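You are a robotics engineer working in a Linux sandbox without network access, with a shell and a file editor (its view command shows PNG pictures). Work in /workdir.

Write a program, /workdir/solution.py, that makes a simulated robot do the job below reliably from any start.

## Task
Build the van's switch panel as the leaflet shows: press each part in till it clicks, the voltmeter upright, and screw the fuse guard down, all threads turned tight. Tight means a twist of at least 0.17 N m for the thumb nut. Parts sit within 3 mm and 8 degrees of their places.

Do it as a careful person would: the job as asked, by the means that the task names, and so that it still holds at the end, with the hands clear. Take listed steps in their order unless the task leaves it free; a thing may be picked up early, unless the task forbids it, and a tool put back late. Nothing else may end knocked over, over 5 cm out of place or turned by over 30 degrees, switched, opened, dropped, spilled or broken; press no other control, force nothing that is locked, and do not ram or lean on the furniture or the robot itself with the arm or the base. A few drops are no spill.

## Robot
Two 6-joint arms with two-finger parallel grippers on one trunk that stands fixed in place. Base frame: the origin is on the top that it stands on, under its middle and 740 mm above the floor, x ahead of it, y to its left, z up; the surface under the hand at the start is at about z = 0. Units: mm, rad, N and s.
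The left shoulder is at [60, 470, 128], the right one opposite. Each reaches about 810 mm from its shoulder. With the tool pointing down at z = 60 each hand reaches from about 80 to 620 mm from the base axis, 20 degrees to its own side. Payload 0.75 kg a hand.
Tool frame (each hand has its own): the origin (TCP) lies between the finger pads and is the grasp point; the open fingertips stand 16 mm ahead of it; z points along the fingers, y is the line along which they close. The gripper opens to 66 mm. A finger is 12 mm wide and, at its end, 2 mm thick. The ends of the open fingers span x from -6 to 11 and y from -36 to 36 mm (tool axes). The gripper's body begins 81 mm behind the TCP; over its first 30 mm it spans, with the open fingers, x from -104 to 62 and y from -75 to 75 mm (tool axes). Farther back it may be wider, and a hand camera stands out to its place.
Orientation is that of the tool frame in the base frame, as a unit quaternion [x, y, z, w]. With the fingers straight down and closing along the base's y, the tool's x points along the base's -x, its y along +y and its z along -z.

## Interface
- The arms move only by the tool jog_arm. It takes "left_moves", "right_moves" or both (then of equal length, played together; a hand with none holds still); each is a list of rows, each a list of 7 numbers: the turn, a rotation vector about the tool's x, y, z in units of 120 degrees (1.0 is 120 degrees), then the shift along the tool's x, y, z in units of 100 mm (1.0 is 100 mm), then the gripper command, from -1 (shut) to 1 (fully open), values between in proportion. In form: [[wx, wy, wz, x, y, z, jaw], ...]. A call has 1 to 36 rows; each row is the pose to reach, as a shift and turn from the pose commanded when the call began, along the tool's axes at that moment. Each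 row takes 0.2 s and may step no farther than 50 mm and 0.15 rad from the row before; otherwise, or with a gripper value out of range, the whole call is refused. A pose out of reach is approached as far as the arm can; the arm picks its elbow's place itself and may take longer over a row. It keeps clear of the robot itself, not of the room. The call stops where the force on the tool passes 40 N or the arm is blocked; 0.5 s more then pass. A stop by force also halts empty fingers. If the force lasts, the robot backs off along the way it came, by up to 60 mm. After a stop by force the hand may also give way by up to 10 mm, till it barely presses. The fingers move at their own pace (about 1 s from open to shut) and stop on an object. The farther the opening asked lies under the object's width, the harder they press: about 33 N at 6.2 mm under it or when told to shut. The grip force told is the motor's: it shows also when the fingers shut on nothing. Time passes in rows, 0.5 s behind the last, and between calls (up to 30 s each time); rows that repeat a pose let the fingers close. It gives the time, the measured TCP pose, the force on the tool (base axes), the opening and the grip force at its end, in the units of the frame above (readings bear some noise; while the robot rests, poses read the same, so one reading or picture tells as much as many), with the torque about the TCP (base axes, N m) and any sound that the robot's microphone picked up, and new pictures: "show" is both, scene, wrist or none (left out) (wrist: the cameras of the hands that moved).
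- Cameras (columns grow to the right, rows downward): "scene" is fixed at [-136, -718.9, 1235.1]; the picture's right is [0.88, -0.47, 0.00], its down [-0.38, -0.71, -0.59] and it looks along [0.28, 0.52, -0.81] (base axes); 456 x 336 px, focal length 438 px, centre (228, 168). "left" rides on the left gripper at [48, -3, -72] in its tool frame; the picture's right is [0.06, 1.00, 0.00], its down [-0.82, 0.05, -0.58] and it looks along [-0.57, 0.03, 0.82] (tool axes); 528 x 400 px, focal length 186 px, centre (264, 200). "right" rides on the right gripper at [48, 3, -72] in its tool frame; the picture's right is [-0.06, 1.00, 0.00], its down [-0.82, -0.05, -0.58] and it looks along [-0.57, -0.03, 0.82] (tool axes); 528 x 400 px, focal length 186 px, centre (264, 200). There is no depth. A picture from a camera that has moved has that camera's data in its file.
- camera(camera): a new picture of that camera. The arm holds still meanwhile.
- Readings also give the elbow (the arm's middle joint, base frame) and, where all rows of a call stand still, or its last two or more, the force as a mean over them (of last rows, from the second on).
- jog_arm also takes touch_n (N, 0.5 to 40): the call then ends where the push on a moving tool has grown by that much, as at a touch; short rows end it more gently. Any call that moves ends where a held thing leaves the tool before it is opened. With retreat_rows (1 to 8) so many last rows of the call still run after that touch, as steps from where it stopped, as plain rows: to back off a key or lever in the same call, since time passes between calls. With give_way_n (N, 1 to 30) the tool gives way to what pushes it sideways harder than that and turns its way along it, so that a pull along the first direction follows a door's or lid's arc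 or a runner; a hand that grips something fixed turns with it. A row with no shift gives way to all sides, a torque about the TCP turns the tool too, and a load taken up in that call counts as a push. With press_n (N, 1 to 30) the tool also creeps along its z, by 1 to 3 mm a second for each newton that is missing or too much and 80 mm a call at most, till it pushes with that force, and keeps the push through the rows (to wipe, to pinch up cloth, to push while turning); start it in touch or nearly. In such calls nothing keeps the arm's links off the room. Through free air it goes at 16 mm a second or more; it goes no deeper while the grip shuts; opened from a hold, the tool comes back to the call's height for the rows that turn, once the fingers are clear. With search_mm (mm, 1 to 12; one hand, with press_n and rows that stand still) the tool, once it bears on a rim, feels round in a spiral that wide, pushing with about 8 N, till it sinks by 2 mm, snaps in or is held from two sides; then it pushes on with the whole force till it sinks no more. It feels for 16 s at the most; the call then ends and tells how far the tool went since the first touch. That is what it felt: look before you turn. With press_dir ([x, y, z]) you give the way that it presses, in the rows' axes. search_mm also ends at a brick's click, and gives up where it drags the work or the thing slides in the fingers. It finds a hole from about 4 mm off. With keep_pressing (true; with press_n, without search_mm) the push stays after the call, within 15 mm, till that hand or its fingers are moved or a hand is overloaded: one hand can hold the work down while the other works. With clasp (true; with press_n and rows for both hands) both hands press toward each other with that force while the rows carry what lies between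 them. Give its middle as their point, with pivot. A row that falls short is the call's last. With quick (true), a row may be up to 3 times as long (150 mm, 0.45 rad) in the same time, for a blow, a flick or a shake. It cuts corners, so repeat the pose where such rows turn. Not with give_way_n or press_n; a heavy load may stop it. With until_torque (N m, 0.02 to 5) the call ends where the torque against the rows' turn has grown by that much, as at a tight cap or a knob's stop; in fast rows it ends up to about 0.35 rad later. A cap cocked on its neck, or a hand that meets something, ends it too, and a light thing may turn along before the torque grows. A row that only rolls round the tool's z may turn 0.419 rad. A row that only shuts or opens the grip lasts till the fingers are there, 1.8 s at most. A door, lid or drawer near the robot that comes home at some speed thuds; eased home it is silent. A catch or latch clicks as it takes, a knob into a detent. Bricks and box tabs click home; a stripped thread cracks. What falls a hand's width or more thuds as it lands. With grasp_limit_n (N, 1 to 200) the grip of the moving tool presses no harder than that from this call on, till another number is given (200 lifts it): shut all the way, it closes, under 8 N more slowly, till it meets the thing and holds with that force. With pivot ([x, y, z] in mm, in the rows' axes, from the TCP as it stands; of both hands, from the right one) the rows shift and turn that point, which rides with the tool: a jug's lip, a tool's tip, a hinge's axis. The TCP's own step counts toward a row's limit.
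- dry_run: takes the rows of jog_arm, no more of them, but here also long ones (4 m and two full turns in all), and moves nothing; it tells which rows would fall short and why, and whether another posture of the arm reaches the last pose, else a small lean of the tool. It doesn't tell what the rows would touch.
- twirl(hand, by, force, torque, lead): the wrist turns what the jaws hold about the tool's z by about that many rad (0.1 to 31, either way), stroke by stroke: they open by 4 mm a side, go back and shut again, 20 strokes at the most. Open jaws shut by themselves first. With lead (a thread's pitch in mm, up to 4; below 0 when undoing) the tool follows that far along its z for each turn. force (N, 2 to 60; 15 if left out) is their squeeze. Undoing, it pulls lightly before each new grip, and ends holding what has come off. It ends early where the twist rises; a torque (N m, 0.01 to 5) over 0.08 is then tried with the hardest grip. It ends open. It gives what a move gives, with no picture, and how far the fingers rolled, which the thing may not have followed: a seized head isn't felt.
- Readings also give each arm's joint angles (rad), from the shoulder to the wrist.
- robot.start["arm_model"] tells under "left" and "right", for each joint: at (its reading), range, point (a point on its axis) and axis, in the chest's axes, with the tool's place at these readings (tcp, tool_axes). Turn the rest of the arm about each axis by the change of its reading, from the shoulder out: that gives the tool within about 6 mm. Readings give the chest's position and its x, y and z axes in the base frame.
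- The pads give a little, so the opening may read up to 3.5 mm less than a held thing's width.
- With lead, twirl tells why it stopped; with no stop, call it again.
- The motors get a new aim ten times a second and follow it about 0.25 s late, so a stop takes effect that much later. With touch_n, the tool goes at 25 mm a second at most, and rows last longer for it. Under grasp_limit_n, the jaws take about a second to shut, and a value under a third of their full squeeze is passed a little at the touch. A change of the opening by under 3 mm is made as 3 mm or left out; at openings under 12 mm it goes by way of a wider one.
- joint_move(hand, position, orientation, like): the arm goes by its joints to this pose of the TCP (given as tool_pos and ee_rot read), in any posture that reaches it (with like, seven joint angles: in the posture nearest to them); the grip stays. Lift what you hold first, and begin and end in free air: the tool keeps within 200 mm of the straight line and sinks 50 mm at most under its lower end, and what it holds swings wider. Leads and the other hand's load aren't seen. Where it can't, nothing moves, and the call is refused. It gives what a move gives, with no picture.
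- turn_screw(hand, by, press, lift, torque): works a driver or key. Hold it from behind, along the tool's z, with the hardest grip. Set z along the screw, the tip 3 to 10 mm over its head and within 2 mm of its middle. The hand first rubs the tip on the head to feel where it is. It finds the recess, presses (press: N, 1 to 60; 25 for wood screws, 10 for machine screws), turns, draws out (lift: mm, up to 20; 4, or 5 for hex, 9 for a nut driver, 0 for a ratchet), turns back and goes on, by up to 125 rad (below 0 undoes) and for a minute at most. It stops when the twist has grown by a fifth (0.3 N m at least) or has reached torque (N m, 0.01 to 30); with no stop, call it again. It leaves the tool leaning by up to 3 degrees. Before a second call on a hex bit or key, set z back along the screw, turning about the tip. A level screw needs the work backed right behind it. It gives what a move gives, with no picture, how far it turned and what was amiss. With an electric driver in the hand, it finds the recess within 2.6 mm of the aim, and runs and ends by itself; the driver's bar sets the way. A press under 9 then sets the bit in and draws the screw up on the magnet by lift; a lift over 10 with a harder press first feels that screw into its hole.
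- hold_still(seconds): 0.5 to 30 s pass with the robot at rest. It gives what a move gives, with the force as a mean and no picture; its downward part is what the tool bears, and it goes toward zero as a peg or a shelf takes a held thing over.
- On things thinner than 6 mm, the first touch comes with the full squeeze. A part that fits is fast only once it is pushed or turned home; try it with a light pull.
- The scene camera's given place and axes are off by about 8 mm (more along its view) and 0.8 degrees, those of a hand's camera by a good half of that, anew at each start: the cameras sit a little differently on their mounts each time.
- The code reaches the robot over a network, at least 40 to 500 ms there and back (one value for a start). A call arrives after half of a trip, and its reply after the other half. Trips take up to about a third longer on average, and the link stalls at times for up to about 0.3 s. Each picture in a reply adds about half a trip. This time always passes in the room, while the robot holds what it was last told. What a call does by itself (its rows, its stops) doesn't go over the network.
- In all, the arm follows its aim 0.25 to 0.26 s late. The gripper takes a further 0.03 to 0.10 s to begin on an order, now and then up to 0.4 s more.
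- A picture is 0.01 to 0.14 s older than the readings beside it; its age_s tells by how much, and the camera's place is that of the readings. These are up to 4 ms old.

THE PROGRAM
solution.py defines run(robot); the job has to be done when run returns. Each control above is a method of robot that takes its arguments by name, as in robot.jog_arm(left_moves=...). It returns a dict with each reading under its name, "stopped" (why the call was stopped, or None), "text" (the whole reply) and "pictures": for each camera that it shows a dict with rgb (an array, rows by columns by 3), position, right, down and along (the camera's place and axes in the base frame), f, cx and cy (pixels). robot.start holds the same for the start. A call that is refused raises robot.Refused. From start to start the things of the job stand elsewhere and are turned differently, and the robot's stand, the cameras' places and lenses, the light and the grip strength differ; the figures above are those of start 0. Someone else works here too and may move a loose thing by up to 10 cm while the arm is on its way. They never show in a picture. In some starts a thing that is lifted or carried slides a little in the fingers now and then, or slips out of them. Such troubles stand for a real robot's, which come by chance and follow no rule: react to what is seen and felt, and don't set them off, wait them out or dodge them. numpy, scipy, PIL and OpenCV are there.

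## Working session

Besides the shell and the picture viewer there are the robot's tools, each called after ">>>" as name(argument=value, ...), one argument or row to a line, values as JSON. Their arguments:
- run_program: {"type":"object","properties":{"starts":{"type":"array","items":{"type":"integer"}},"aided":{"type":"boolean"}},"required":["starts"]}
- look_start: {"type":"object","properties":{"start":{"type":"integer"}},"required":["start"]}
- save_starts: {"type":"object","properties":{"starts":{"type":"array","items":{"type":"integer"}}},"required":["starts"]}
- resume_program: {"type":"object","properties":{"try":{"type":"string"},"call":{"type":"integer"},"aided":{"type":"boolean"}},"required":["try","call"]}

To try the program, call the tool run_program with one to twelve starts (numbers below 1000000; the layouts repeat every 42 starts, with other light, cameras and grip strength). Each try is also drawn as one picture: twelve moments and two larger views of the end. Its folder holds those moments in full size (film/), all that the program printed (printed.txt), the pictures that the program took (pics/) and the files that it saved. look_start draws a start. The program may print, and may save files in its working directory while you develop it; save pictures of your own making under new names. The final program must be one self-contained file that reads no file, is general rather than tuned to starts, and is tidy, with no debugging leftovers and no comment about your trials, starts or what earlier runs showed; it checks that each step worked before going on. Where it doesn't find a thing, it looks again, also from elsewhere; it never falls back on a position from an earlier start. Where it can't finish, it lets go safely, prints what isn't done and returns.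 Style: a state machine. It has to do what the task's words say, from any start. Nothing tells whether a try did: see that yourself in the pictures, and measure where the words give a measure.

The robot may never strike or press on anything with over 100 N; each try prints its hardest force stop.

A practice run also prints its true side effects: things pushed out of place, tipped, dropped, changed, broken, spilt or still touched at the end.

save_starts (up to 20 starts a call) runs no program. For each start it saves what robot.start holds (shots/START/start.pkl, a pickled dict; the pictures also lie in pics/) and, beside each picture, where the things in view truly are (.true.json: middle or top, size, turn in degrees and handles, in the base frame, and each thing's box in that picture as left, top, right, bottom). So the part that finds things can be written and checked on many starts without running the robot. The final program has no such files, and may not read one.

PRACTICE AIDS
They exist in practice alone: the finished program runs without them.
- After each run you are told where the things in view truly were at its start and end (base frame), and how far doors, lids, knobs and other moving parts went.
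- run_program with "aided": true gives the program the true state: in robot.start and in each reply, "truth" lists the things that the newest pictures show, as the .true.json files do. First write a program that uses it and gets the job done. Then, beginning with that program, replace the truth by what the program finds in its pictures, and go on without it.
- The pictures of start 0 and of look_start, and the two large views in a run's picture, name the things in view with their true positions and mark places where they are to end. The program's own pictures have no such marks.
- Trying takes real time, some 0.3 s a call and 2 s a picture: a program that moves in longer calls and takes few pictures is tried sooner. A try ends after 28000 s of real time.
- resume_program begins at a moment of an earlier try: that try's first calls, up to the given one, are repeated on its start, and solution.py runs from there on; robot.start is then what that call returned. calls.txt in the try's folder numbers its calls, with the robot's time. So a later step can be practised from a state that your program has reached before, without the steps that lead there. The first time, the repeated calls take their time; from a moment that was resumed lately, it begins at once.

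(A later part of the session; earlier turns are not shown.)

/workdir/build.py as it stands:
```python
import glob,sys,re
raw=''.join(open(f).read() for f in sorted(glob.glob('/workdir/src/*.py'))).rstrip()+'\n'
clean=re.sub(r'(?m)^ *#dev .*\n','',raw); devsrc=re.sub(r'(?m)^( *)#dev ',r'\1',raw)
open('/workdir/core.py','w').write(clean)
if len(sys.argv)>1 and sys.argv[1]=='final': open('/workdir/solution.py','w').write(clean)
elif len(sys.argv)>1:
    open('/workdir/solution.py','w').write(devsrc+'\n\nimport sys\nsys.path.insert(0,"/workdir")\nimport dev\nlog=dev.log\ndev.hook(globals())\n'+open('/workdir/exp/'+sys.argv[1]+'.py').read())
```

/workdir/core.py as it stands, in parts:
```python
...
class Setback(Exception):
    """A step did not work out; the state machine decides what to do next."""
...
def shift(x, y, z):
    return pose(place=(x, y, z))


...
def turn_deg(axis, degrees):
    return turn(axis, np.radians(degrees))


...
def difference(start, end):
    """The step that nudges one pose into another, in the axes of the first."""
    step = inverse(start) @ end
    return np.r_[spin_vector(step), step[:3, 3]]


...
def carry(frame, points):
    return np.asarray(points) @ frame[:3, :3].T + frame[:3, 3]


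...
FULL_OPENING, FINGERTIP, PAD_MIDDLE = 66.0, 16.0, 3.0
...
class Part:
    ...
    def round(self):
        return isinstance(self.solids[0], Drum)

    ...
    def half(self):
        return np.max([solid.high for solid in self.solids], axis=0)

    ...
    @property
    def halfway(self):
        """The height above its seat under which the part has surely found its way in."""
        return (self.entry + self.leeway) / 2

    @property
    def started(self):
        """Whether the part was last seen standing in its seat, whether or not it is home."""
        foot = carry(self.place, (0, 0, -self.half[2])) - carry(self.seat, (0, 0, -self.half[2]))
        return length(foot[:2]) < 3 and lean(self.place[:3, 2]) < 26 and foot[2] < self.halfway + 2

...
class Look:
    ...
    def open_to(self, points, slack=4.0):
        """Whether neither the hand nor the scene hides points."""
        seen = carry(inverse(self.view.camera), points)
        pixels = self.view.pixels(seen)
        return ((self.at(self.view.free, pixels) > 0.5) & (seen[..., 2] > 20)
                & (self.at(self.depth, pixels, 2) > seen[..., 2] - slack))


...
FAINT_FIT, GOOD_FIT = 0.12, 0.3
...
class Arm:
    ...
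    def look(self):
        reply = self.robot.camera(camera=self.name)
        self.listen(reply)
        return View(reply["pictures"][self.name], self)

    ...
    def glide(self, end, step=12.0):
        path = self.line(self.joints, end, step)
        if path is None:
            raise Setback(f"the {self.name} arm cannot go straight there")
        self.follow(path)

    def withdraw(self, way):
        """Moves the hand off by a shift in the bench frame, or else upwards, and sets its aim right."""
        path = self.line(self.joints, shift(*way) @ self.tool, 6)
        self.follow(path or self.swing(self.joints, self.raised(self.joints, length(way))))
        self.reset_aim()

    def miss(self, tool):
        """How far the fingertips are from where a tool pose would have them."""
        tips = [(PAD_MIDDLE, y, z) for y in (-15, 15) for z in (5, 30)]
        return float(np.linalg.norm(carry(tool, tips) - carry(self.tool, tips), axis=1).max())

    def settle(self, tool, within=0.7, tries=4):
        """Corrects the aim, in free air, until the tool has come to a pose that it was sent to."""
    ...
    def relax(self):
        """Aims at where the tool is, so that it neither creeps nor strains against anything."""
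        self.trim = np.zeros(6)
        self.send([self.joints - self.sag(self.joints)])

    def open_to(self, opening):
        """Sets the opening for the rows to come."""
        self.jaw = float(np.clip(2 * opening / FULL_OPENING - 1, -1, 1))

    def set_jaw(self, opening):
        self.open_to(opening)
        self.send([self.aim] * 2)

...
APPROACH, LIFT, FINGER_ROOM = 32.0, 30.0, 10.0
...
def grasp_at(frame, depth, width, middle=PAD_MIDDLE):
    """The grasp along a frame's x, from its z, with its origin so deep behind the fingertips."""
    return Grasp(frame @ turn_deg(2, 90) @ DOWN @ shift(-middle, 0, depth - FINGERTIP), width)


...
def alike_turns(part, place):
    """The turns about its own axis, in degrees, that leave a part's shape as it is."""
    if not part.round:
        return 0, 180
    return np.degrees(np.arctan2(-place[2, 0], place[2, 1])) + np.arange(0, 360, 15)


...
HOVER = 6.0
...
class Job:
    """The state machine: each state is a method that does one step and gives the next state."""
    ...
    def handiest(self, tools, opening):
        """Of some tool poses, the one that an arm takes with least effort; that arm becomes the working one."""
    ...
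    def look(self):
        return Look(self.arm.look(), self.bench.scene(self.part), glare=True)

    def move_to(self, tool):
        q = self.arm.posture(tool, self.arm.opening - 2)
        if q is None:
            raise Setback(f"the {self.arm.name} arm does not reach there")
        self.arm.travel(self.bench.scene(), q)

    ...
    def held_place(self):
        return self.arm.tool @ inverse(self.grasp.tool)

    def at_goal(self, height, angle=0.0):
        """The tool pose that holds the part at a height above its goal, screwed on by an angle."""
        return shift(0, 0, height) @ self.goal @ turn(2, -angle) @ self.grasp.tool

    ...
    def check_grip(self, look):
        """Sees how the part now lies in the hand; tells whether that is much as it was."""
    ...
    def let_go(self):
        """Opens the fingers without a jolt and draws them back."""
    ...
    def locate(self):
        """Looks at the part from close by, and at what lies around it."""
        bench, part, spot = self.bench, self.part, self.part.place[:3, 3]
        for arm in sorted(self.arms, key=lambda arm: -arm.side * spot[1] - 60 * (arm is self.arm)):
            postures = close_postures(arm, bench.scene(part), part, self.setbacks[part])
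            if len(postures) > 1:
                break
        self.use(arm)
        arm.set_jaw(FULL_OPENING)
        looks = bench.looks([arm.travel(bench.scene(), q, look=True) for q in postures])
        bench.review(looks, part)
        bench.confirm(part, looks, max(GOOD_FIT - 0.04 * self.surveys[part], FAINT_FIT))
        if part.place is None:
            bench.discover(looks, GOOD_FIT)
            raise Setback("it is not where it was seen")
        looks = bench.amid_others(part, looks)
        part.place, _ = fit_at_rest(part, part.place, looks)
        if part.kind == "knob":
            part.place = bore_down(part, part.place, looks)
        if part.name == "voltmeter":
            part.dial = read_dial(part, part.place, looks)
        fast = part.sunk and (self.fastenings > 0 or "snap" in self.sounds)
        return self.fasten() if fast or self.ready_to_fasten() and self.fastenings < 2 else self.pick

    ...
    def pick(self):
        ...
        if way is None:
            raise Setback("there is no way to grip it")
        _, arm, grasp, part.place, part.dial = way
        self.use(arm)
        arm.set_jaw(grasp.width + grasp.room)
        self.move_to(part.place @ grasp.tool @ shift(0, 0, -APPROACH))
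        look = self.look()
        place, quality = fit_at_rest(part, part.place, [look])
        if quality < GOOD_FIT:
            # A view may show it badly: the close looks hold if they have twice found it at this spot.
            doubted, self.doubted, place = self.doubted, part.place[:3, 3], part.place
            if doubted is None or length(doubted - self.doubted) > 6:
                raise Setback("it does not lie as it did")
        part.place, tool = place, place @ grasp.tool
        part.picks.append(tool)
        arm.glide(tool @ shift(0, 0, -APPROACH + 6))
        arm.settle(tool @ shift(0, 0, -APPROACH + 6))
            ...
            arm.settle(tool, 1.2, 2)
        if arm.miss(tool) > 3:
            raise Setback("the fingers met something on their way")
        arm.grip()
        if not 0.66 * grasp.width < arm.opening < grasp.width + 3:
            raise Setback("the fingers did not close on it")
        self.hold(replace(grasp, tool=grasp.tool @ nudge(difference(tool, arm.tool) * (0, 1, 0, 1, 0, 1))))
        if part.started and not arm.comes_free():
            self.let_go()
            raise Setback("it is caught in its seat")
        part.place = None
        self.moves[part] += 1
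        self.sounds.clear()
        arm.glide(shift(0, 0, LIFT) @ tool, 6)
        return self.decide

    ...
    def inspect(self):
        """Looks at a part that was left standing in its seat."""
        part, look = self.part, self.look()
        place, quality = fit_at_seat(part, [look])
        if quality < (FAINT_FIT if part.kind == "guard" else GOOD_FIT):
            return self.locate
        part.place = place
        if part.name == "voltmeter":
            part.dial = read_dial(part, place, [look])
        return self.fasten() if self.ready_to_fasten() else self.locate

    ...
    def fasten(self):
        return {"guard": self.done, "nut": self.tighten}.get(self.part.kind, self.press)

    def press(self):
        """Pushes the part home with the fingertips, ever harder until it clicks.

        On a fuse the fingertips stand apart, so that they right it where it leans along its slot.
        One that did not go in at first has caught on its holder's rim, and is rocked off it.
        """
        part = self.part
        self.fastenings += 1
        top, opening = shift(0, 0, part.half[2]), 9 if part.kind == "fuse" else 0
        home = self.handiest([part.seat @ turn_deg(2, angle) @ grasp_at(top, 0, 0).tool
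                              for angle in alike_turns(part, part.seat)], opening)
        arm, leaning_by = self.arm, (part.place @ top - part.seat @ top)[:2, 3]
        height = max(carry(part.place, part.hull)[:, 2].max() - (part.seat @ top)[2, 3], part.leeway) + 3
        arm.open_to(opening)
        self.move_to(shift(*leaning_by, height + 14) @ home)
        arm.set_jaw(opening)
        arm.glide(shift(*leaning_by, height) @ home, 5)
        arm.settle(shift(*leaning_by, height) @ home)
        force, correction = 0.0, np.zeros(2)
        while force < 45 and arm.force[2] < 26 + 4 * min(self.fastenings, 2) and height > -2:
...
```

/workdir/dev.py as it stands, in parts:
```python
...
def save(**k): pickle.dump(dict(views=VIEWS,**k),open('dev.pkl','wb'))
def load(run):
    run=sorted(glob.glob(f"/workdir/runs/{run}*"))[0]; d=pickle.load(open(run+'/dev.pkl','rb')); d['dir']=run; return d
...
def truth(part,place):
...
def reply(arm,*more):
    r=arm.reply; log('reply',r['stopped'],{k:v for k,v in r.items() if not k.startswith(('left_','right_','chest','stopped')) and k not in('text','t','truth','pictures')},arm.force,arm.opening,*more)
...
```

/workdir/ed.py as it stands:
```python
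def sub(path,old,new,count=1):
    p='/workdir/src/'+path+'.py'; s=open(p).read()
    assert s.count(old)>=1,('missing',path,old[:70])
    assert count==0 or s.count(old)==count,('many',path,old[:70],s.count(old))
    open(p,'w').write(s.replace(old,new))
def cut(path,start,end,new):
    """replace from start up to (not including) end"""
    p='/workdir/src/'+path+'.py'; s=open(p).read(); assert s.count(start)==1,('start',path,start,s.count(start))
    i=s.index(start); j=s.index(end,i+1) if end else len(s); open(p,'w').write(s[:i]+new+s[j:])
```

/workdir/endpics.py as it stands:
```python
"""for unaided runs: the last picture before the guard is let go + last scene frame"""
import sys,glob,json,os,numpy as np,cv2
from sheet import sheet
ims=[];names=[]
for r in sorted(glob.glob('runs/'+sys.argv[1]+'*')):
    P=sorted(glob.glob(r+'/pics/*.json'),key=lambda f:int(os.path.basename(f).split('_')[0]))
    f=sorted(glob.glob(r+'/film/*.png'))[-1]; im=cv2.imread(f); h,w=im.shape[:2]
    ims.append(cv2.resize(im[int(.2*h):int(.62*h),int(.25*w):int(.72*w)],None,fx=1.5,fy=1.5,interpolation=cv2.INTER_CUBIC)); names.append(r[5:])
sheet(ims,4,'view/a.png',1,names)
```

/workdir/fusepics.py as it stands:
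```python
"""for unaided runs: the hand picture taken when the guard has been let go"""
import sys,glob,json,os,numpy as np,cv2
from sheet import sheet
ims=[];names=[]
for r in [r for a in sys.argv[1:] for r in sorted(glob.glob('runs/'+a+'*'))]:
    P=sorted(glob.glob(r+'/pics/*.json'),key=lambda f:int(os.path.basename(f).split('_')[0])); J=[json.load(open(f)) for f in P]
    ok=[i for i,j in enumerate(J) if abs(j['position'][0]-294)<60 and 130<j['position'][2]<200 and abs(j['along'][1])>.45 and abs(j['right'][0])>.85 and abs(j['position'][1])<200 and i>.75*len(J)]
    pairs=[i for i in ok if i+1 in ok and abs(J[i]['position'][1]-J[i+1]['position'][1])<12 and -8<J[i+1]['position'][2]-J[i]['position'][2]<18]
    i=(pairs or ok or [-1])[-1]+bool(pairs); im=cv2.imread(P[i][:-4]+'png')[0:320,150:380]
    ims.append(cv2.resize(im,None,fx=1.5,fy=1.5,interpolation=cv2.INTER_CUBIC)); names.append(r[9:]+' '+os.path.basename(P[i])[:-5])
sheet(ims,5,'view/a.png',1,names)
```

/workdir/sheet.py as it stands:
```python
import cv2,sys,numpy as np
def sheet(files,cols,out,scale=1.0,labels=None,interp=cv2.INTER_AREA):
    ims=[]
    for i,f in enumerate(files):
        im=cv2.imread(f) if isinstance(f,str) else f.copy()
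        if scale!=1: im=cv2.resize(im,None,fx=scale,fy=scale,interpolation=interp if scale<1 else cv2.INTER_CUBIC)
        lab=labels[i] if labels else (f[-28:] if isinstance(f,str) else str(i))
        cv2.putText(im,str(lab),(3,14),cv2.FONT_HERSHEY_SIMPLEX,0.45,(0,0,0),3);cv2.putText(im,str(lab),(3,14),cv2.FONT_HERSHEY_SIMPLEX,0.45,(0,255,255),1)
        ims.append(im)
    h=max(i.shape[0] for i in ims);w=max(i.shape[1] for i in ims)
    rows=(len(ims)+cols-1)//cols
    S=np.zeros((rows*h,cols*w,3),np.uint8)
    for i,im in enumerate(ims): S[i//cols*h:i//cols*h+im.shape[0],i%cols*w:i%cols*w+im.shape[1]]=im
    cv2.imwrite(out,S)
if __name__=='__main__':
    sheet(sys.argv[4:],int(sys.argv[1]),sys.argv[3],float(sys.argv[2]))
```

View /workdir/view/a.png

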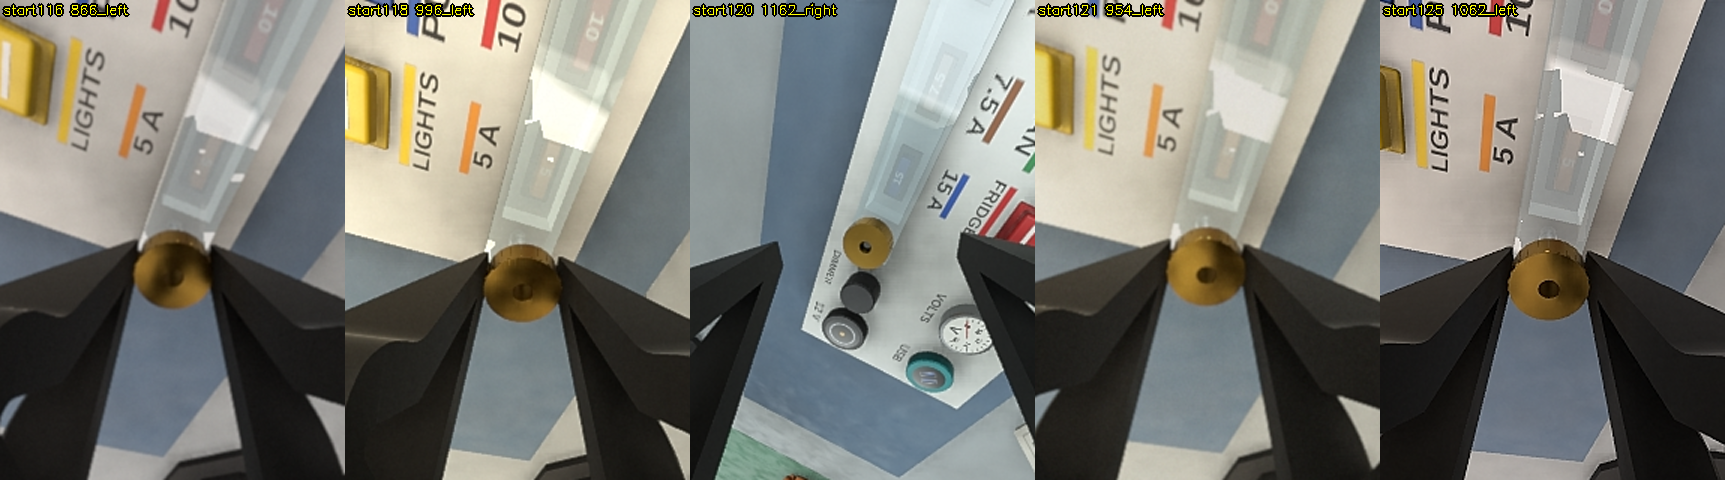

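```bash
cd /workdir
python3 - <<'EOF'
from ed import sub,cut
sub('b_kit','''    def halfway(self):
        """The height above its seat under which the part has surely found its way in."""
        return (self.entry + self.leeway) / 2
''','''    def surely_in(self):
        """The height above its seat under which the part has found its way in, the guard with both its ends."""
        return self.leeway + 3 if self.kind == "guard" else (self.entry + self.leeway) / 2
''')
import re
for f in ('b_kit','e_find','j_job'):
    s=open(f'src/{f}.py').read(); open(f'src/{f}.py','w').write(s.replace('.halfway','.surely_in'))
sub('f_arm','''        """How far the fingertips are from where a tool pose would have them."""
        tips = [(PAD_MIDDLE, y, z) for y in (-15, 15) for z in (5, 30)]
        return float(np.linalg.norm(carry(tool, tips) - carry(self.tool, tips), axis=1).max())
''','''        """How far the fingertips, and what they hold, are from where a tool pose would have them."""
        points = np.vstack([[(PAD_MIDDLE, y, z) for y in (-15, 15) for z in (5, 30)], self.load[:, :3]])
        return float(np.linalg.norm(carry(tool, points) - carry(self.tool, points), axis=1).max())
''')
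sub('j_job','''        self.let_go()
        return self.inspect
''','''        self.let_go()
        return self.feel_guard if part.kind == "guard" else self.inspect
''')
sub('j_job','''        if quality < (FAINT_FIT if part.kind == "guard" else GOOD_FIT):''','''        if quality < GOOD_FIT:''')
sub('j_job','''{"guard": self.done, "nut": self.tighten}''','''{"guard": self.feel_guard, "nut": self.tighten}''')
sub('j_job','''        fast = part.sunk and (self''','''        fast = part.sunk and part.kind != "guard" and (self''')
sub('j_job','''    def press(self):
''','''    def fingertips_on_top(self, opening):
        """The handiest tool pose that has the fingertips on the seated part's top."""
        part = self.part
        return self.handiest([part.seat @ turn_deg(2, angle) @ grasp_at(shift(0, 0, part.half[2]), 0, 0).tool
                              for angle in alike_turns(part, part.seat)], opening)

    def feel_guard(self):
        """The clear guard is hard to see, so the fingertips feel whether its middle is as low as it should be."""
        self.fastenings += 1
        home, arm = self.fingertips_on_top(0), self.arm
        arm.open_to(0)
        self.move_to(shift(0, 0, self.part.entry + HOVER) @ home)
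        arm.set_jaw(0)
        height = arm.lower(home, [20, 14, 9, 5, 2, -1, -3, -5, -7])
        #dev log('guard felt at', height)
        arm.relax()
        arm.withdraw((0, 0, APPROACH))
        if abs(height) > 3:
            raise Setback("it does not lie on the console")
        return self.done

    def press(self):
''')
sub('j_job','''        home = self.handiest([part.seat @ turn_deg(2, angle) @ grasp_at(top, 0, 0).tool
                              for angle in alike_turns(part, part.seat)], opening)
''','''        home = self.fingertips_on_top(opening)
''')
EOF
cat > exp/gd.py <<'EOF'
import os
START=int(os.getcwd().split('start')[-1])
OFFS=[(0,0,0)]*3+[(0,0,.8),(0,0,-.8),(1.5,0,0),(-1.5,0,0),(0,0,1.4),(0,0,-1.4),(0,1.5,0),(0,-1.5,0),(2.5,0,0),(-2.5,0,0),(0,0,2.2),(0,0,-2.2)]
class Exp(Job):
    n=0; retry=False
    def lower(self,heights):
        self.arm.glide(self.at_goal(self.part.entry + 3), 4)
        m0=difference(self.goal@shift(0,0,self.part.entry+3),self.held_place())
        self.arm.settle(self.at_goal(self.part.entry + 3))
        m1=difference(self.goal@shift(0,0,self.part.entry+3),self.held_place())
        log('MISS before',np.degrees(m0[:3]),m0[3:],'after',np.degrees(m1[:3]),m1[3:])
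        return self.arm.lower(self.at_goal(0), heights)
    def feel_in(self):
        part=self.part; off=(0,0,0) if self.retry or self.n>=len(OFFS) else OFFS[self.n]
        self.goal=self.goal@shift(off[0],off[1],0)@shift(-32,0,0)@turn_deg(2,off[2])@shift(32,0,0)
        h=h0=self.lower([part.entry - 2.5, *np.arange(part.entry - 5, part.leeway, -4), part.leeway]); hs=[]
        self.look(); t0=dev.truth(part,part.seat)
        if START%2:
            for _ in range(2):
                if h>part.surely_in:
                    self.arm.feel_in(4,10); dev.reply(self.arm); self.check_grip(self.look()); h=(self.held_place()-self.goal)[2,3]; hs.append((round(h,1),dev.truth(part,part.seat)))
        log('RESULT',self.n,'retry' if self.retry else off,round(h0,1),t0,hs,[t['centre'] for t in dev.STATE['truth'] if t['name']=='switch console'])
        if not self.retry: self.n+=1
        self.retry=h>part.surely_in
        if not self.retry and self.n<=len(OFFS):
            self.insertions=0; self.setbacks.clear(); self.arm.relax(); self.arm.withdraw((0,0,LIFT)); raise Again()
        return h
    def insert(self):
        try: return Job.insert(self)
        except Again: return self.decide
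    def choose(self):
        for p in self.bench.parts:
            if p.kind!='guard': p.done=True
        return Job.choose(self)
class Again(Exception): pass
def run(robot):
    robot=dev.Rec(robot); job=Exp(robot); dev.G['_g']['Exp']=Exp
    dev.STATE['stop']=lambda j,n: (dev.STATE.get('t') or 0)>1300
    try: job.run(job.calibrate)
    except SystemExit: pass
    finally: dev.save()
EOF
python3 build.py gd && python3 -c "import core" && grep -n "surely_in" src/*.py | cut -c1-160
```

```text
src/b_kit.py:168:    def surely_in(self):
src/b_kit.py:176:        return length(foot[:2]) < 3 and lean(self.place[:3, 2]) < 26 and foot[2] < self.surely_in + 2
src/e_find.py:382:               for height in np.arange(0, part.surely_in + 2, 3)]
src/j_job.py:278:        elif self.feel_in() > part.surely_in:
src/j_job.py:300:            if height > part.surely_in:
```

>>> run_program(
  starts=[108,120,46,109,115,93,118,123],
  aided=true,
)

```text
start 108: the program ran to its end; ended at 1290 s after 725 calls; force stops 0; side effects: none; picture: runs/043_start108/film.png
truly, at the start (base frame, mm): fuse guard middle [422.0, -382.0, 18.0], turned 87.0 degrees; rocker module middle [366.0, 240.0, 21.0], turned 180.0 degrees; rocker module middle [389.0, 369.0, 21.0], turned -103.0 degrees; rocker module middle [298.0, 179.0, 21.0], turned 117.0 degrees; rocker module middle [199.0, 141.0, 21.0], turned -136.0 degrees; blade fuse middle [194.0, 195.0, 12.0], turned 141.0 degrees; blade fuse middle [420.0, 324.0, 12.0], turned -81.0 degrees; blade fuse middle [247.0, 174.0, 12.0], turned 126.0 degrees; blade fuse middle [445.0, 309.0, 12.0], turned 129.0 degrees; voltmeter middle [197.0, -46.0, 26.0], turned -27.0 degrees; charging module middle [294.0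, -376.0, 26.0], turned 5.0 degrees; outlet module middle [193.0, 34.0, 26.0], turned -12.0 degrees; dimmer knob middle [230.0, -144.0, 17.0], turned -5.0 degrees; thumb nut middle [181.0, -139.0, 9.0], turned -109.0 degrees; thumb nut middle [345.0, -336.0, 16.0], turned -45.0 degrees; switch console middle [340.0, -20.0, 45.0], turned -90.0 degrees
truly, at the end (base frame, mm): fuse guard middle [294.0, 28.0, 62.0], turned -90.0 degrees; rocker module middle [366.0, 240.0, 21.0], turned 180.0 degrees; rocker module middle [389.0, 368.0, 21.0], turned -103.0 degrees; rocker module middle [298.0, 178.0, 21.0], turned 117.0 degrees; rocker module middle [198.0, 142.0, 21.0], turned -131.0 degrees; blade fuse middle [194.0, 195.0, 12.0], turned 141.0 degrees; blade fuse middle [420.0, 324.0, 12.0], turned -81.0 degrees; blade fuse middle [247.0, 174.0, 12.0], turned 126.0 degrees; blade fuse middle [445.0, 309.0, 12.0], turned 129.0 degrees; voltmeter middle [197.0, -46.0, 26.0], turned -27.0 degrees; charging module middle [294.0, -376.0, 26.0], turned 5.0 degrees; outlet module middle [193.0, 34.0, 26.0], turned -12.0 degrees; dimmer knob middle [230.0, -144.0, 17.0], turned -5.0 degrees; thumb nut middle [181.0, -139.0, 9.0], turned -111.0 degrees; thumb nut middle [345.0, -336.0, 16.0], turned -45.0 degrees; orange t-shirt middle [398.0, -757.0, 32.0], its own corners (two of the hem, then the upper outer ends) [[337.0, -761.0, 2.0], [390.0, -755.0, 1.0], [431.0, -858.0, 1.0], [347.0, -682.0, 1.0]], the middle of its top edge [481.0, -766.0, 3.0], 18% lying open
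guard: it did not find its way in
guard: it did not find its way in
guard: it did not find its way in
guard: it did not find its way in
guard: it did not find its way in
guard: it did not find its way in
guard: it did not find its way in
guard: it did not find its way in
guard: it did not find its way in
guard: it did not find its way in
guard: it did not find its way in
guard: it did not find its way in
guard: it did not find its way in
guard: it did not find its way in
guard: it did not find its way in
guard: it did not find its way in
guard: it does not lie on the console
The panel is built.

start 120: the program ran to its end; ended at 1310 s after 443 calls; force stops 3, the hardest at 45 N; side effects: none; picture: runs/043_start120/film.png
truly, at the start (base frame, mm): fuse guard middle [480.0, -349.0, 17.0], turned -66.0 degrees; rocker module middle [225.0, 109.0, 21.0], turned -37.0 degrees; rocker module middle [180.0, 240.0, 18.0], turned -165.0 degrees; rocker module middle [179.0, -2.0, 17.0], turned -163.0 degrees; rocker module middle [219.0, 355.0, 21.0], turned 65.0 degrees; blade fuse middle [308.0, 336.0, 12.0], turned -173.0 degrees; blade fuse middle [285.0, 257.0, 12.0], turned 134.0 degrees; blade fuse middle [453.0, 231.0, 12.0], turned 144.0 degrees; blade fuse middle [389.0, 278.0, 12.0], turned 20.0 degrees; voltmeter middle [229.0, -195.0, 26.0], turned 180.0 degrees; charging module middle [251.0, -309.0, 26.0], turned 10.0 degrees; outlet module middle [202.0, -248.0, 26.0], turned 167.0 degrees; dimmer knob middle [181.0, -361.0, 13.0], turned -32.0 degrees; thumb nut middle [350.0, -256.0, 16.0], turned -144.0 degrees; thumb nut middle [331.0, -440.0, 16.0], turned 65.0 degrees; orange t-shirt middle [399.0, -757.0, 32.0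], its own corners (two of the hem, then the upper outer ends) [[337.0, -761.0, 2.0], [390.0, -755.0, 1.0], [432.0, -858.0, 1.0], [348.0, -682.0, 1.0]], the middle of its top edge [481.0, -766.0, 3.0], 18% lying open
truly, at the end (base frame, mm): fuse guard middle [145.0, -141.0, 9.0], turned 90.0 degrees; rocker module middle [180.0, 240.0, 18.0], turned -165.0 degrees; rocker module middle [178.0, -2.0, 17.0], turned -162.0 degrees; rocker module middle [219.0, 355.0, 21.0], turned 65.0 degrees; blade fuse middle [308.0, 336.0, 12.0], turned -173.0 degrees; blade fuse middle [285.0, 257.0, 12.0], turned 134.0 degrees; blade fuse middle [453.0, 231.0, 12.0], turned 144.0 degrees; blade fuse middle [389.0, 278.0, 12.0], turned 20.0 degrees; voltmeter middle [229.0, -195.0, 26.0], turned 180.0 degrees; charging module middle [251.0, -309.0, 26.0], turned 10.0 degrees; outlet module middle [202.0, -248.0, 26.0], turned 167.0 degrees; dimmer knob middle [181.0, -361.0, 13.0], turned -32.0 degrees; thumb nut middle [350.0, -256.0, 16.0], turned -144.0 degrees; thumb nut middle [331.0, -440.0, 16.0], turned 65.0 degrees; orange t-shirt middle [399.0, -757.0, 32.0], its own corners (two of the hem, then the upper outer ends) [[337.0, -761.0, 2.0], [390.0, -755.0, 1.0], [432.0, -858.0, 1.0], [348.0, -682.0, 1.0]], the middle of its top edge [481.0, -766.0, 3.0], 18% lying open; label printer middle [930.0, -447.0, 180.0], turned 90.0 degrees
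guard: it did not find its way in
guard: it did not find its way in
guard: it did not find its way in
guard: it is not where it was seen
guard: it is not where it was seen
guard: the fingers did not close on it
guard: the right arm was stopped: stopped in row 2 (right hand): the force on the tool passed its limit at 45 N (the readings are from after the stop); the commanded pose is now the measured one
guard: the fingers did not close on it
guard: the fingers did not close on it
guard: the fingers did not close on it
guard: the right arm was stopped: stopped in row 2 (right hand): the force on the tool passed its limit at 44 N (the readings are from after the stop); the commanded pose is now the measured one
guard: the fingers did not close on it
guard: the fingers did not close on it
guard: the fingers did not close on it
guard: the right arm was stopped: stopped in row 2 (right hand): the force on the tool passed its limit at 42 N (the readings are from after the stop); the commanded pose is now the measured one
guard: the fingers did not close on it
guard: the fingers did not close on it
guard: the fingers met something on their way

start 46: the program ran to its end; ended at 1303 s after 824 calls; force stops 0; side effects: sp cover is still touched; picture: runs/043_start46/film.png
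truly, at the start (base frame, mm): fuse guard middle [405.0, -280.0, 18.0], turned -88.0 degrees; rocker module middle [386.0, 335.0, 21.0], turned -3.0 degrees; rocker module middle [211.0, 272.0, 21.0], turned -50.0 degrees; rocker module middle [257.0, 344.0, 21.0], turned -13.0 degrees; rocker module middle [200.0, 41.0, 21.0], turned 45.0 degrees; blade fuse middle [417.0, 415.0, 12.0], turned -164.0 degrees; blade fuse middle [325.0, 445.0, 12.0], turned 10.0 degrees; blade fuse middle [283.0, 475.0, 10.0], turned -179.0 degrees; voltmeter middle [225.0, -314.0, 26.0], turned 69.0 degrees; charging module middle [223.0, -394.0, 26.0], turned 42.0 degrees; outlet module middle [323.0, -212.0, 26.0], turned -151.0 degrees; dimmer knob middle [191.0, -173.0, 17.0], turned 135.0 degrees; thumb nut middle [461.0, -269.0, 16.0], turned -161.0 degrees; thumb nut middle [469.0, -320.0, 16.0], turned -131.0 degrees; switch console middle [340.0, 30.0, 45.0], turned -90.0 degrees; switch kit board middle [330.0, 30.0, 11.0], turned -90.0 degrees
truly, at the end (base frame, mm): fuse guard middle [294.0, 79.0, 93.0], turned 90.0 degrees; rocker module middle [211.0, 272.0, 21.0], turned -50.0 degrees; rocker module middle [258.0, 344.0, 21.0], turned -13.0 degrees; rocker module middle [200.0, 42.0, 21.0], turned 45.0 degrees; voltmeter middle [225.0, -314.0, 26.0], turned 69.0 degrees; charging module middle [223.0, -394.0, 26.0], turned 42.0 degrees; outlet module middle [323.0, -212.0, 26.0], turned -151.0 degrees; dimmer knob middle [191.0, -173.0, 17.0], turned 135.0 degrees; thumb nut middle [461.0, -269.0, 16.0], turned -161.0 degrees; thumb nut middle [469.0, -320.0, 16.0], turned -131.0 degrees; switch console middle [340.0, 30.0, 45.0], turned -90.0 degrees; switch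 kit board middle [330.0, 30.0, 11.0], turned -90.0 degrees; switch panel leaflet middle [603.0, 32.0, 133.0], turned -92.0 degrees; orange t-shirt middle [398.0, -707.0, 32.0], its own corners (two of the hem, then the upper outer ends) [[337.0, -711.0, 2.0], [390.0, -705.0, 1.0], [431.0, -808.0, 1.0], [347.0, -632.0, 1.0]], the middle of its top edge [481.0, -716.0, 3.0], 18% lying open
guard: it did not find its way in
guard: it did not find its way in
guard: it did not find its way in
guard: it did not find its way in
guard: it did not find its way in
guard: it did not find its way in
guard: it did not find its way in
guard: it did not find its way in
guard: it did not find its way in
guard: it did not find its way in
guard: it is not where it was seen
guard: it did not find its way in
guard: it did not find its way in
guard: it did not find its way in
guard: it did not find its way in
guard: it did not find its way in
guard: it has shifted in the fingers
guard: it did not find its way in
guard: it did not find its way in
guard: it did not find its way in
guard: it did not find its way in
guard: it did not find its way in
guard: it did not find its way in
guard: it did not find its way in
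guard: it did not find its way in

start 109: the program ran to its end; ended at 1318 s after 550 calls; force stops 0; side effects: sp case is still touched; sp cover is still touched; picture: runs/043_start109/film.png
truly, at the start (base frame, mm): fuse guard middle [406.0, -401.0, 18.0], turned 107.0 degrees; rocker module middle [459.0, 204.0, 21.0], turned 45.0 degrees; rocker module middle [222.0, 85.0, 21.0], turned 122.0 degrees; rocker module middle [226.0, -125.0, 21.0], turned 25.0 degrees; rocker module middle [245.0, 219.0, 21.0], turned 133.0 degrees; blade fuse middle [179.0, 342.0, 3.0], turned -36.0 degrees; blade fuse middle [396.0, 297.0, 12.0], turned 45.0 degrees; blade fuse middle [446.0, 276.0, 12.0], turned 109.0 degrees; blade fuse middle [301.0, 197.0, 12.0], turned -90.0 degrees; voltmeter middle [235.0, -534.0, 16.0], turned -170.0 degrees; charging module middle [285.0, -431.0, 26.0], turned 65.0 degrees; outlet module middle [321.0, -489.0, 26.0], turned 17.0 degrees; dimmer knob middle [199.0, -68.0, 17.0], turned -34.0 degrees; thumb nut middle [289.0, -303.0, 16.0], turned -25.0 degrees; thumb nut middle [179.0, -268.0, 9.0], turned -127.0 degrees; switch console middle [340.0, -70.0, 45.0], turned -90.0 degrees
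truly, at the end (base frame, mm): fuse guard middle [294.0, -11.0, 68.0], turned 90.0 degrees; rocker module middle [462.0, 203.0, 21.0], turned 53.0 degrees; rocker module middle [222.0, 85.0, 21.0], turned 122.0 degrees; rocker module middle [226.0, -125.0, 21.0], turned 25.0 degrees; rocker module middle [246.0, 219.0, 21.0], turned 133.0 degrees; blade fuse middle [179.0, 342.0, 3.0], turned -36.0 degrees; blade fuse middle [396.0, 297.0, 12.0], turned 45.0 degrees; blade fuse middle [446.0, 276.0, 12.0], turned 109.0 degrees; blade fuse middle [301.0, 197.0, 12.0], turned -90.0 degrees; voltmeter middle [235.0, -534.0, 16.0], turned -170.0 degrees; charging module middle [285.0, -431.0, 26.0], turned 65.0 degrees; outlet module middle [321.0, -489.0, 26.0], turned 17.0 degrees; dimmer knob middle [199.0, -68.0, 17.0], turned -34.0 degrees; thumb nut middle [289.0, -303.0, 16.0], turned -25.0 degrees; thumb nut middle [178.0, -268.0, 8.0], turned -124.0 degrees; switch console middle [340.0, -61.0, 49.0], turned -90.0 degrees
guard: it did not find its way in
guard: it did not find its way in
guard: it did not find its way in
guard: it did not find its way in
guard: it did not find its way in
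guard: it did not find its way in
guard: it did not find its way in
guard: it did not find its way in
guard: it did not find its way in
guard: it did not find its way in

start 115: the program ran to its end; ended at 1302 s after 465 calls; force stops 1, the hardest at 41 N; side effects: none; picture: runs/043_start115/film.png
truly, at the start (base frame, mm): fuse guard middle [478.0, -324.0, 17.0], turned 167.0 degrees; rocker module middle [388.0, 311.0, 21.0], turned -9.0 degrees; rocker module middle [315.0, 469.0, 18.0], turned 80.0 degrees; rocker module middle [176.0, 98.0, 17.0], turned 160.0 degrees; rocker module middle [256.0, 270.0, 21.0], turned 11.0 degrees; blade fuse middle [379.0, 437.0, 12.0], turned -41.0 degrees; blade fuse middle [203.0, 215.0, 12.0], turned -58.0 degrees; blade fuse middle [213.0, 304.0, 12.0], turned -12.0 degrees; voltmeter middle [198.0, -71.0, 26.0], turned 86.0 degrees; charging module middle [232.0, -202.0, 26.0], turned 17.0 degrees; outlet module middle [465.0, -245.0, 26.0], turned 120.0 degrees; dimmer knob middle [373.0, -394.0, 17.0], turned 80.0 degrees; thumb nut middle [315.0, -395.0, 16.0], turned -127.0 degrees; thumb nut middle [410.0, -243.0, 16.0], turned 83.0 degrees; switch console middle [340.0, 30.0, 45.0], turned -90.0 degrees; switch kit board middle [330.0, 30.0, 11.0], turned -90.0 degrees
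truly, at the end (base frame, mm): fuse guard middle [133.0, 70.0, 13.0], turned -87.0 degrees; rocker module middle [388.0, 311.0, 21.0], turned -9.0 degrees; rocker module middle [315.0, 470.0, 18.0], turned 79.0 degrees; rocker module middle [179.0, 102.0, 18.0], turned 165.0 degrees; rocker module middle [256.0, 270.0, 21.0], turned 11.0 degrees; blade fuse middle [379.0, 437.0, 12.0], turned -41.0 degrees; blade fuse middle [203.0, 216.0, 12.0], turned -58.0 degrees; blade fuse middle [213.0, 305.0, 12.0], turned -12.0 degrees; blade fuse middle [441.0, 423.0, 12.0], turned -62.0 degrees; voltmeter middle [198.0, -71.0, 26.0], turned 86.0 degrees; charging module middle [232.0, -202.0, 26.0], turned 17.0 degrees; outlet module middle [465.0, -245.0, 26.0], turned 120.0 degrees; dimmer knob middle [373.0, -394.0, 17.0], turned 80.0 degrees; thumb nut middle [315.0, -395.0, 16.0], turned -127.0 degrees; thumb nut middle [410.0, -243.0, 16.0], turned 83.0 degrees; orange t-shirt middle [398.0, -707.0, 32.0], its own corners (two of the hem, then the upper outer ends) [[337.0, -711.0, 2.0], [390.0, -705.0, 1.0], [431.0, -808.0, 1.0], [347.0, -632.0, 1.0]], the middle of its top edge [481.0, -716.0, 3.0], 18% lying open
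guard: it is not where it was seen
guard: it is not where it was seen
guard: it is not where it was seen
guard: the fingers met something on their way
guard: it does not lie as it did
guard: the fingers met something on their way
guard: the fingers met something on their way
guard: the fingers met something on their way
guard: it does not lie as it did
guard: the fingers met something on their way
guard: the fingers met something on their way
guard: the fingers met something on their way
guard: it does not lie as it did
guard: the left arm was stopped: stopped in row 6 (left hand): the force on the tool passed its limit at 41 N (the readings are from after the stop); the commanded pose is now the measured one
guard: it does not lie as it did

start 93: the program ran to its end; ended at 1301 s after 515 calls; force stops 6, the hardest at 77 N; side effects: none; picture: runs/043_start93/film.png
truly, at the start (base frame, mm): fuse guard middle [456.0, -403.0, 18.0], turned 106.0 degrees; rocker module middle [376.0, 308.0, 21.0], turned 3.0 degrees; rocker module middle [297.0, 343.0, 21.0], turned -22.0 degrees; rocker module middle [394.0, 399.0, 21.0], turned -106.0 degrees; rocker module middle [251.0, 194.0, 21.0], turned -138.0 degrees; blade fuse middle [464.0, 246.0, 12.0], turned 176.0 degrees; blade fuse middle [253.0, 290.0, 12.0], turned -118.0 degrees; blade fuse middle [234.0, 364.0, 12.0], turned 60.0 degrees; blade fuse middle [347.0, 405.0, 12.0], turned -16.0 degrees; voltmeter middle [379.0, -290.0, 26.0], turned -114.0 degrees; charging module middle [221.0, -422.0, 26.0], turned 53.0 degrees; outlet module middle [206.0, -258.0, 26.0], turned -18.0 degrees; dimmer knob middle [206.0, -85.0, 17.0], turned 21.0 degrees; thumb nut middle [315.0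, -262.0, 16.0], turned 171.0 degrees; thumb nut middle [351.0, -434.0, 16.0], turned -166.0 degrees; switch console middle [340.0, -20.0, 45.0], turned -90.0 degrees
truly, at the end (base frame, mm): fuse guard middle [147.0, -136.0, 9.0], turned 89.0 degrees; rocker module middle [377.0, 304.0, 21.0], turned 3.0 degrees; rocker module middle [297.0, 338.0, 21.0], turned -21.0 degrees; rocker module middle [394.0, 395.0, 21.0], turned -105.0 degrees; rocker module middle [252.0, 189.0, 21.0], turned -138.0 degrees; blade fuse middle [464.0, 242.0, 12.0], turned 176.0 degrees; blade fuse middle [254.0, 285.0, 12.0], turned -117.0 degrees; blade fuse middle [347.0, 401.0, 12.0], turned -16.0 degrees; voltmeter middle [381.0, -294.0, 26.0], turned -114.0 degrees; charging module middle [223.0, -427.0, 26.0], turned 53.0 degrees; outlet module middle [208.0, -263.0, 26.0], turned -18.0 degrees; dimmer knob middle [207.0, -90.0, 17.0], turned 21.0 degrees; thumb nut middle [317.0, -266.0, 16.0], turned 171.0 degrees; thumb nut middle [353.0, -438.0, 16.0], turned -166.0 degrees; orange t-shirt middle [398.0, -757.0, 32.0], its own corners (two of the hem, then the upper outer ends) [[337.0, -761.0, 2.0], [390.0, -755.0, 1.0], [431.0, -858.0, 1.0], [347.0, -682.0, 1.0]], the middle of its top edge [481.0, -766.0, 3.0], 18% lying open; label printer middle [929.0, -447.0, 180.0], turned 90.0 degrees
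guard: it has shifted in the fingers
guard: it did not find its way in
guard: it has shifted in the fingers
guard: it did not find its way in
guard: it is not where it was seen
guard: it is not where it was seen
guard: the fingers did not close on it
guard: the fingers did not close on it
guard: the right arm was stopped: stopped in row 24 (right hand): the force on the tool passed its limit at 54 N (the readings are from after the stop); the commanded pose is now the measured one
guard: the right arm was stopped: stopped in row 22 (right hand): the force on the tool passed its limit at 77 N (the readings are from after the stop); the commanded pose is now the measured one
guard: the right arm was stopped: stopped in row 24 (right hand): the force on the tool passed its limit at 49 N (the readings are from after the stop); the commanded pose is now the measured one
guard: the right arm was stopped: stopped in row 17 (right hand): the force on the tool passed its limit at 48 N (the readings are from after the stop); the commanded pose is now the measured one
guard: the right arm was stopped: stopped in row 10 (right hand): the force on the tool passed its limit at 68 N (the readings are from after the stop); the commanded pose is now the measured one
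guard: the right arm was stopped: stopped in row 23 (right hand): the force on the tool passed its limit at 57 N (the readings are from after the stop); the commanded pose is now the measured one

start 118: the program ran to its end; ended at 1181 s after 747 calls; force stops 0; side effects: none; picture: runs/043_start118/film.png
truly, at the start (base frame, mm): fuse guard middle [405.0, -330.0, 18.0], turned -88.0 degrees; rocker module middle [311.0, 421.0, 18.0], turned 78.0 degrees; rocker module middle [426.0, 395.0, 21.0], turned 165.0 degrees; rocker module middle [201.0, 101.0, 21.0], turned 148.0 degrees; rocker module middle [383.0, 311.0, 21.0], turned 119.0 degrees; blade fuse middle [236.0, 314.0, 12.0], turned 116.0 degrees; blade fuse middle [218.0, -62.0, 12.0], turned 100.0 degrees; blade fuse middle [268.0, 301.0, 12.0], turned 0.0 degrees; blade fuse middle [462.0, 207.0, 12.0], turned -33.0 degrees; voltmeter middle [191.0, -317.0, 26.0], turned -36.0 degrees; charging module middle [350.0, -478.0, 17.0], turned 16.0 degrees; outlet module middle [333.0, -252.0, 26.0], turned -125.0 degrees; dimmer knob middle [178.0, -143.0, 12.0], turned 153.0 degrees; thumb nut middle [317.0, -395.0, 16.0], turned -27.0 degrees; thumb nut middle [481.0, -343.0, 9.0], turned 45.0 degrees; switch console middle [340.0, -20.0, 45.0], turned -90.0 degrees
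truly, at the end (base frame, mm): fuse guard middle [294.0, 29.0, 62.0], turned -90.0 degrees; rocker module middle [310.0, 422.0, 18.0], turned 91.0 degrees; rocker module middle [426.0, 395.0, 21.0], turned 165.0 degrees; rocker module middle [201.0, 101.0, 21.0], turned 148.0 degrees; blade fuse middle [236.0, 314.0, 12.0], turned 116.0 degrees; blade fuse middle [218.0, -62.0, 12.0], turned 100.0 degrees; blade fuse middle [268.0, 301.0, 12.0], turned 0.0 degrees; blade fuse middle [462.0, 207.0, 12.0], turned -33.0 degrees; voltmeter middle [191.0, -317.0, 26.0], turned -36.0 degrees; charging module middle [350.0, -478.0, 17.0], turned 16.0 degrees; outlet module middle [333.0, -252.0, 26.0], turned -125.0 degrees; dimmer knob middle [178.0, -143.0, 12.0], turned 154.0 degrees; thumb nut middle [317.0, -395.0, 16.0], turned -27.0 degrees; thumb nut middle [481.0, -343.0, 9.0], turned 44.0 degrees; orange t-shirt middle [399.0, -757.0, 32.0], its own corners (two of the hem, then the upper outer ends) [[337.0, -761.0, 2.0], [390.0, -755.0, 1.0], [432.0, -858.0, 1.0], [348.0, -682.0, 1.0]], the middle of its top edge [481.0, -766.0, 3.0], 18% lying open
guard: it does not lie as it did
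guard: it is not where it was seen
guard: it did not find its way in
guard: it did not find its way in
guard: it did not find its way in
guard: it did not find its way in
guard: it did not find its way in
guard: it did not find its way in
guard: it did not find its way in
guard: it did not find its way in
guard: it did not find its way in
guard: it did not find its way in
guard: it did not find its way in
guard: it did not find its way in
guard: it did not find its way in
guard: it did not find its way in
guard: it did not find its way in
guard: it did not find its way in
guard: it did not find its way in
guard: it does not lie on the console
The panel is built.

start 123: the program ran to its end; ended at 792 s after 377 calls; force stops 0; side effects: none; picture: runs/043_start123/film.png
truly, at the start (base frame, mm): fuse guard middle [461.0, -403.0, 18.0], turned 176.0 degrees; rocker module middle [174.0, 348.0, 15.0], turned 177.0 degrees; rocker module middle [220.0, 76.0, 21.0], turned 73.0 degrees; rocker module middle [294.0, 185.0, 21.0], turned -132.0 degrees; rocker module middle [410.0, 233.0, 21.0], turned -163.0 degrees; blade fuse middle [373.0, 167.0, 12.0], turned -165.0 degrees; blade fuse middle [368.0, 242.0, 12.0], turned 28.0 degrees; blade fuse middle [241.0, -3.0, 12.0], turned -172.0 degrees; voltmeter middle [192.0, -372.0, 26.0], turned -144.0 degrees; charging module middle [209.0, -442.0, 26.0], turned 46.0 degrees; outlet module middle [269.0, -430.0, 26.0], turned 82.0 degrees; dimmer knob middle [236.0, -128.0, 17.0], turned 158.0 degrees; thumb nut middle [338.0, -489.0, 16.0], turned 157.0 degrees; switch console middle [340.0, -70.0, 45.0], turned -90.0 degrees; switch kit board middle [330.0, -70.0, 11.0], turned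 -90.0 degrees; switch panel leaflet middle [594.0, -82.0, 133.0], turned -87.0 degrees
truly, at the end (base frame, mm): fuse guard middle [293.0, -21.0, 62.0], turned -90.0 degrees; rocker module middle [173.0, 348.0, 15.0], turned 178.0 degrees; rocker module middle [220.0, 77.0, 21.0], turned 73.0 degrees; rocker module middle [294.0, 185.0, 21.0], turned -132.0 degrees; rocker module middle [411.0, 234.0, 21.0], turned -163.0 degrees; blade fuse middle [373.0, 167.0, 12.0], turned -165.0 degrees; blade fuse middle [368.0, 242.0, 12.0], turned 28.0 degrees; blade fuse middle [242.0, -3.0, 12.0], turned -172.0 degrees; voltmeter middle [192.0, -372.0, 26.0], turned -144.0 degrees; charging module middle [209.0, -442.0, 26.0], turned 46.0 degrees; outlet module middle [269.0, -430.0, 26.0], turned 82.0 degrees; dimmer knob middle [236.0, -128.0, 17.0], turned 158.0 degrees; thumb nut middle [338.0, -489.0, 16.0], turned 157.0 degrees; thumb nut middle [196.0, -260.0, 16.0], turned -56.0 degrees; orange t-shirt middle [398.0, -807.0, 32.0], its own corners (two of the hem, then the upper outer ends) [[337.0, -811.0, 2.0], [390.0, -805.0, 1.0], [431.0, -908.0, 1.0], [347.0, -732.0, 1.0]], the middle of its top edge [481.0, -816.0, 3.0], 18% lying open
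getting ready: the left camera does not show the fingers where they belong
The panel is built.
```

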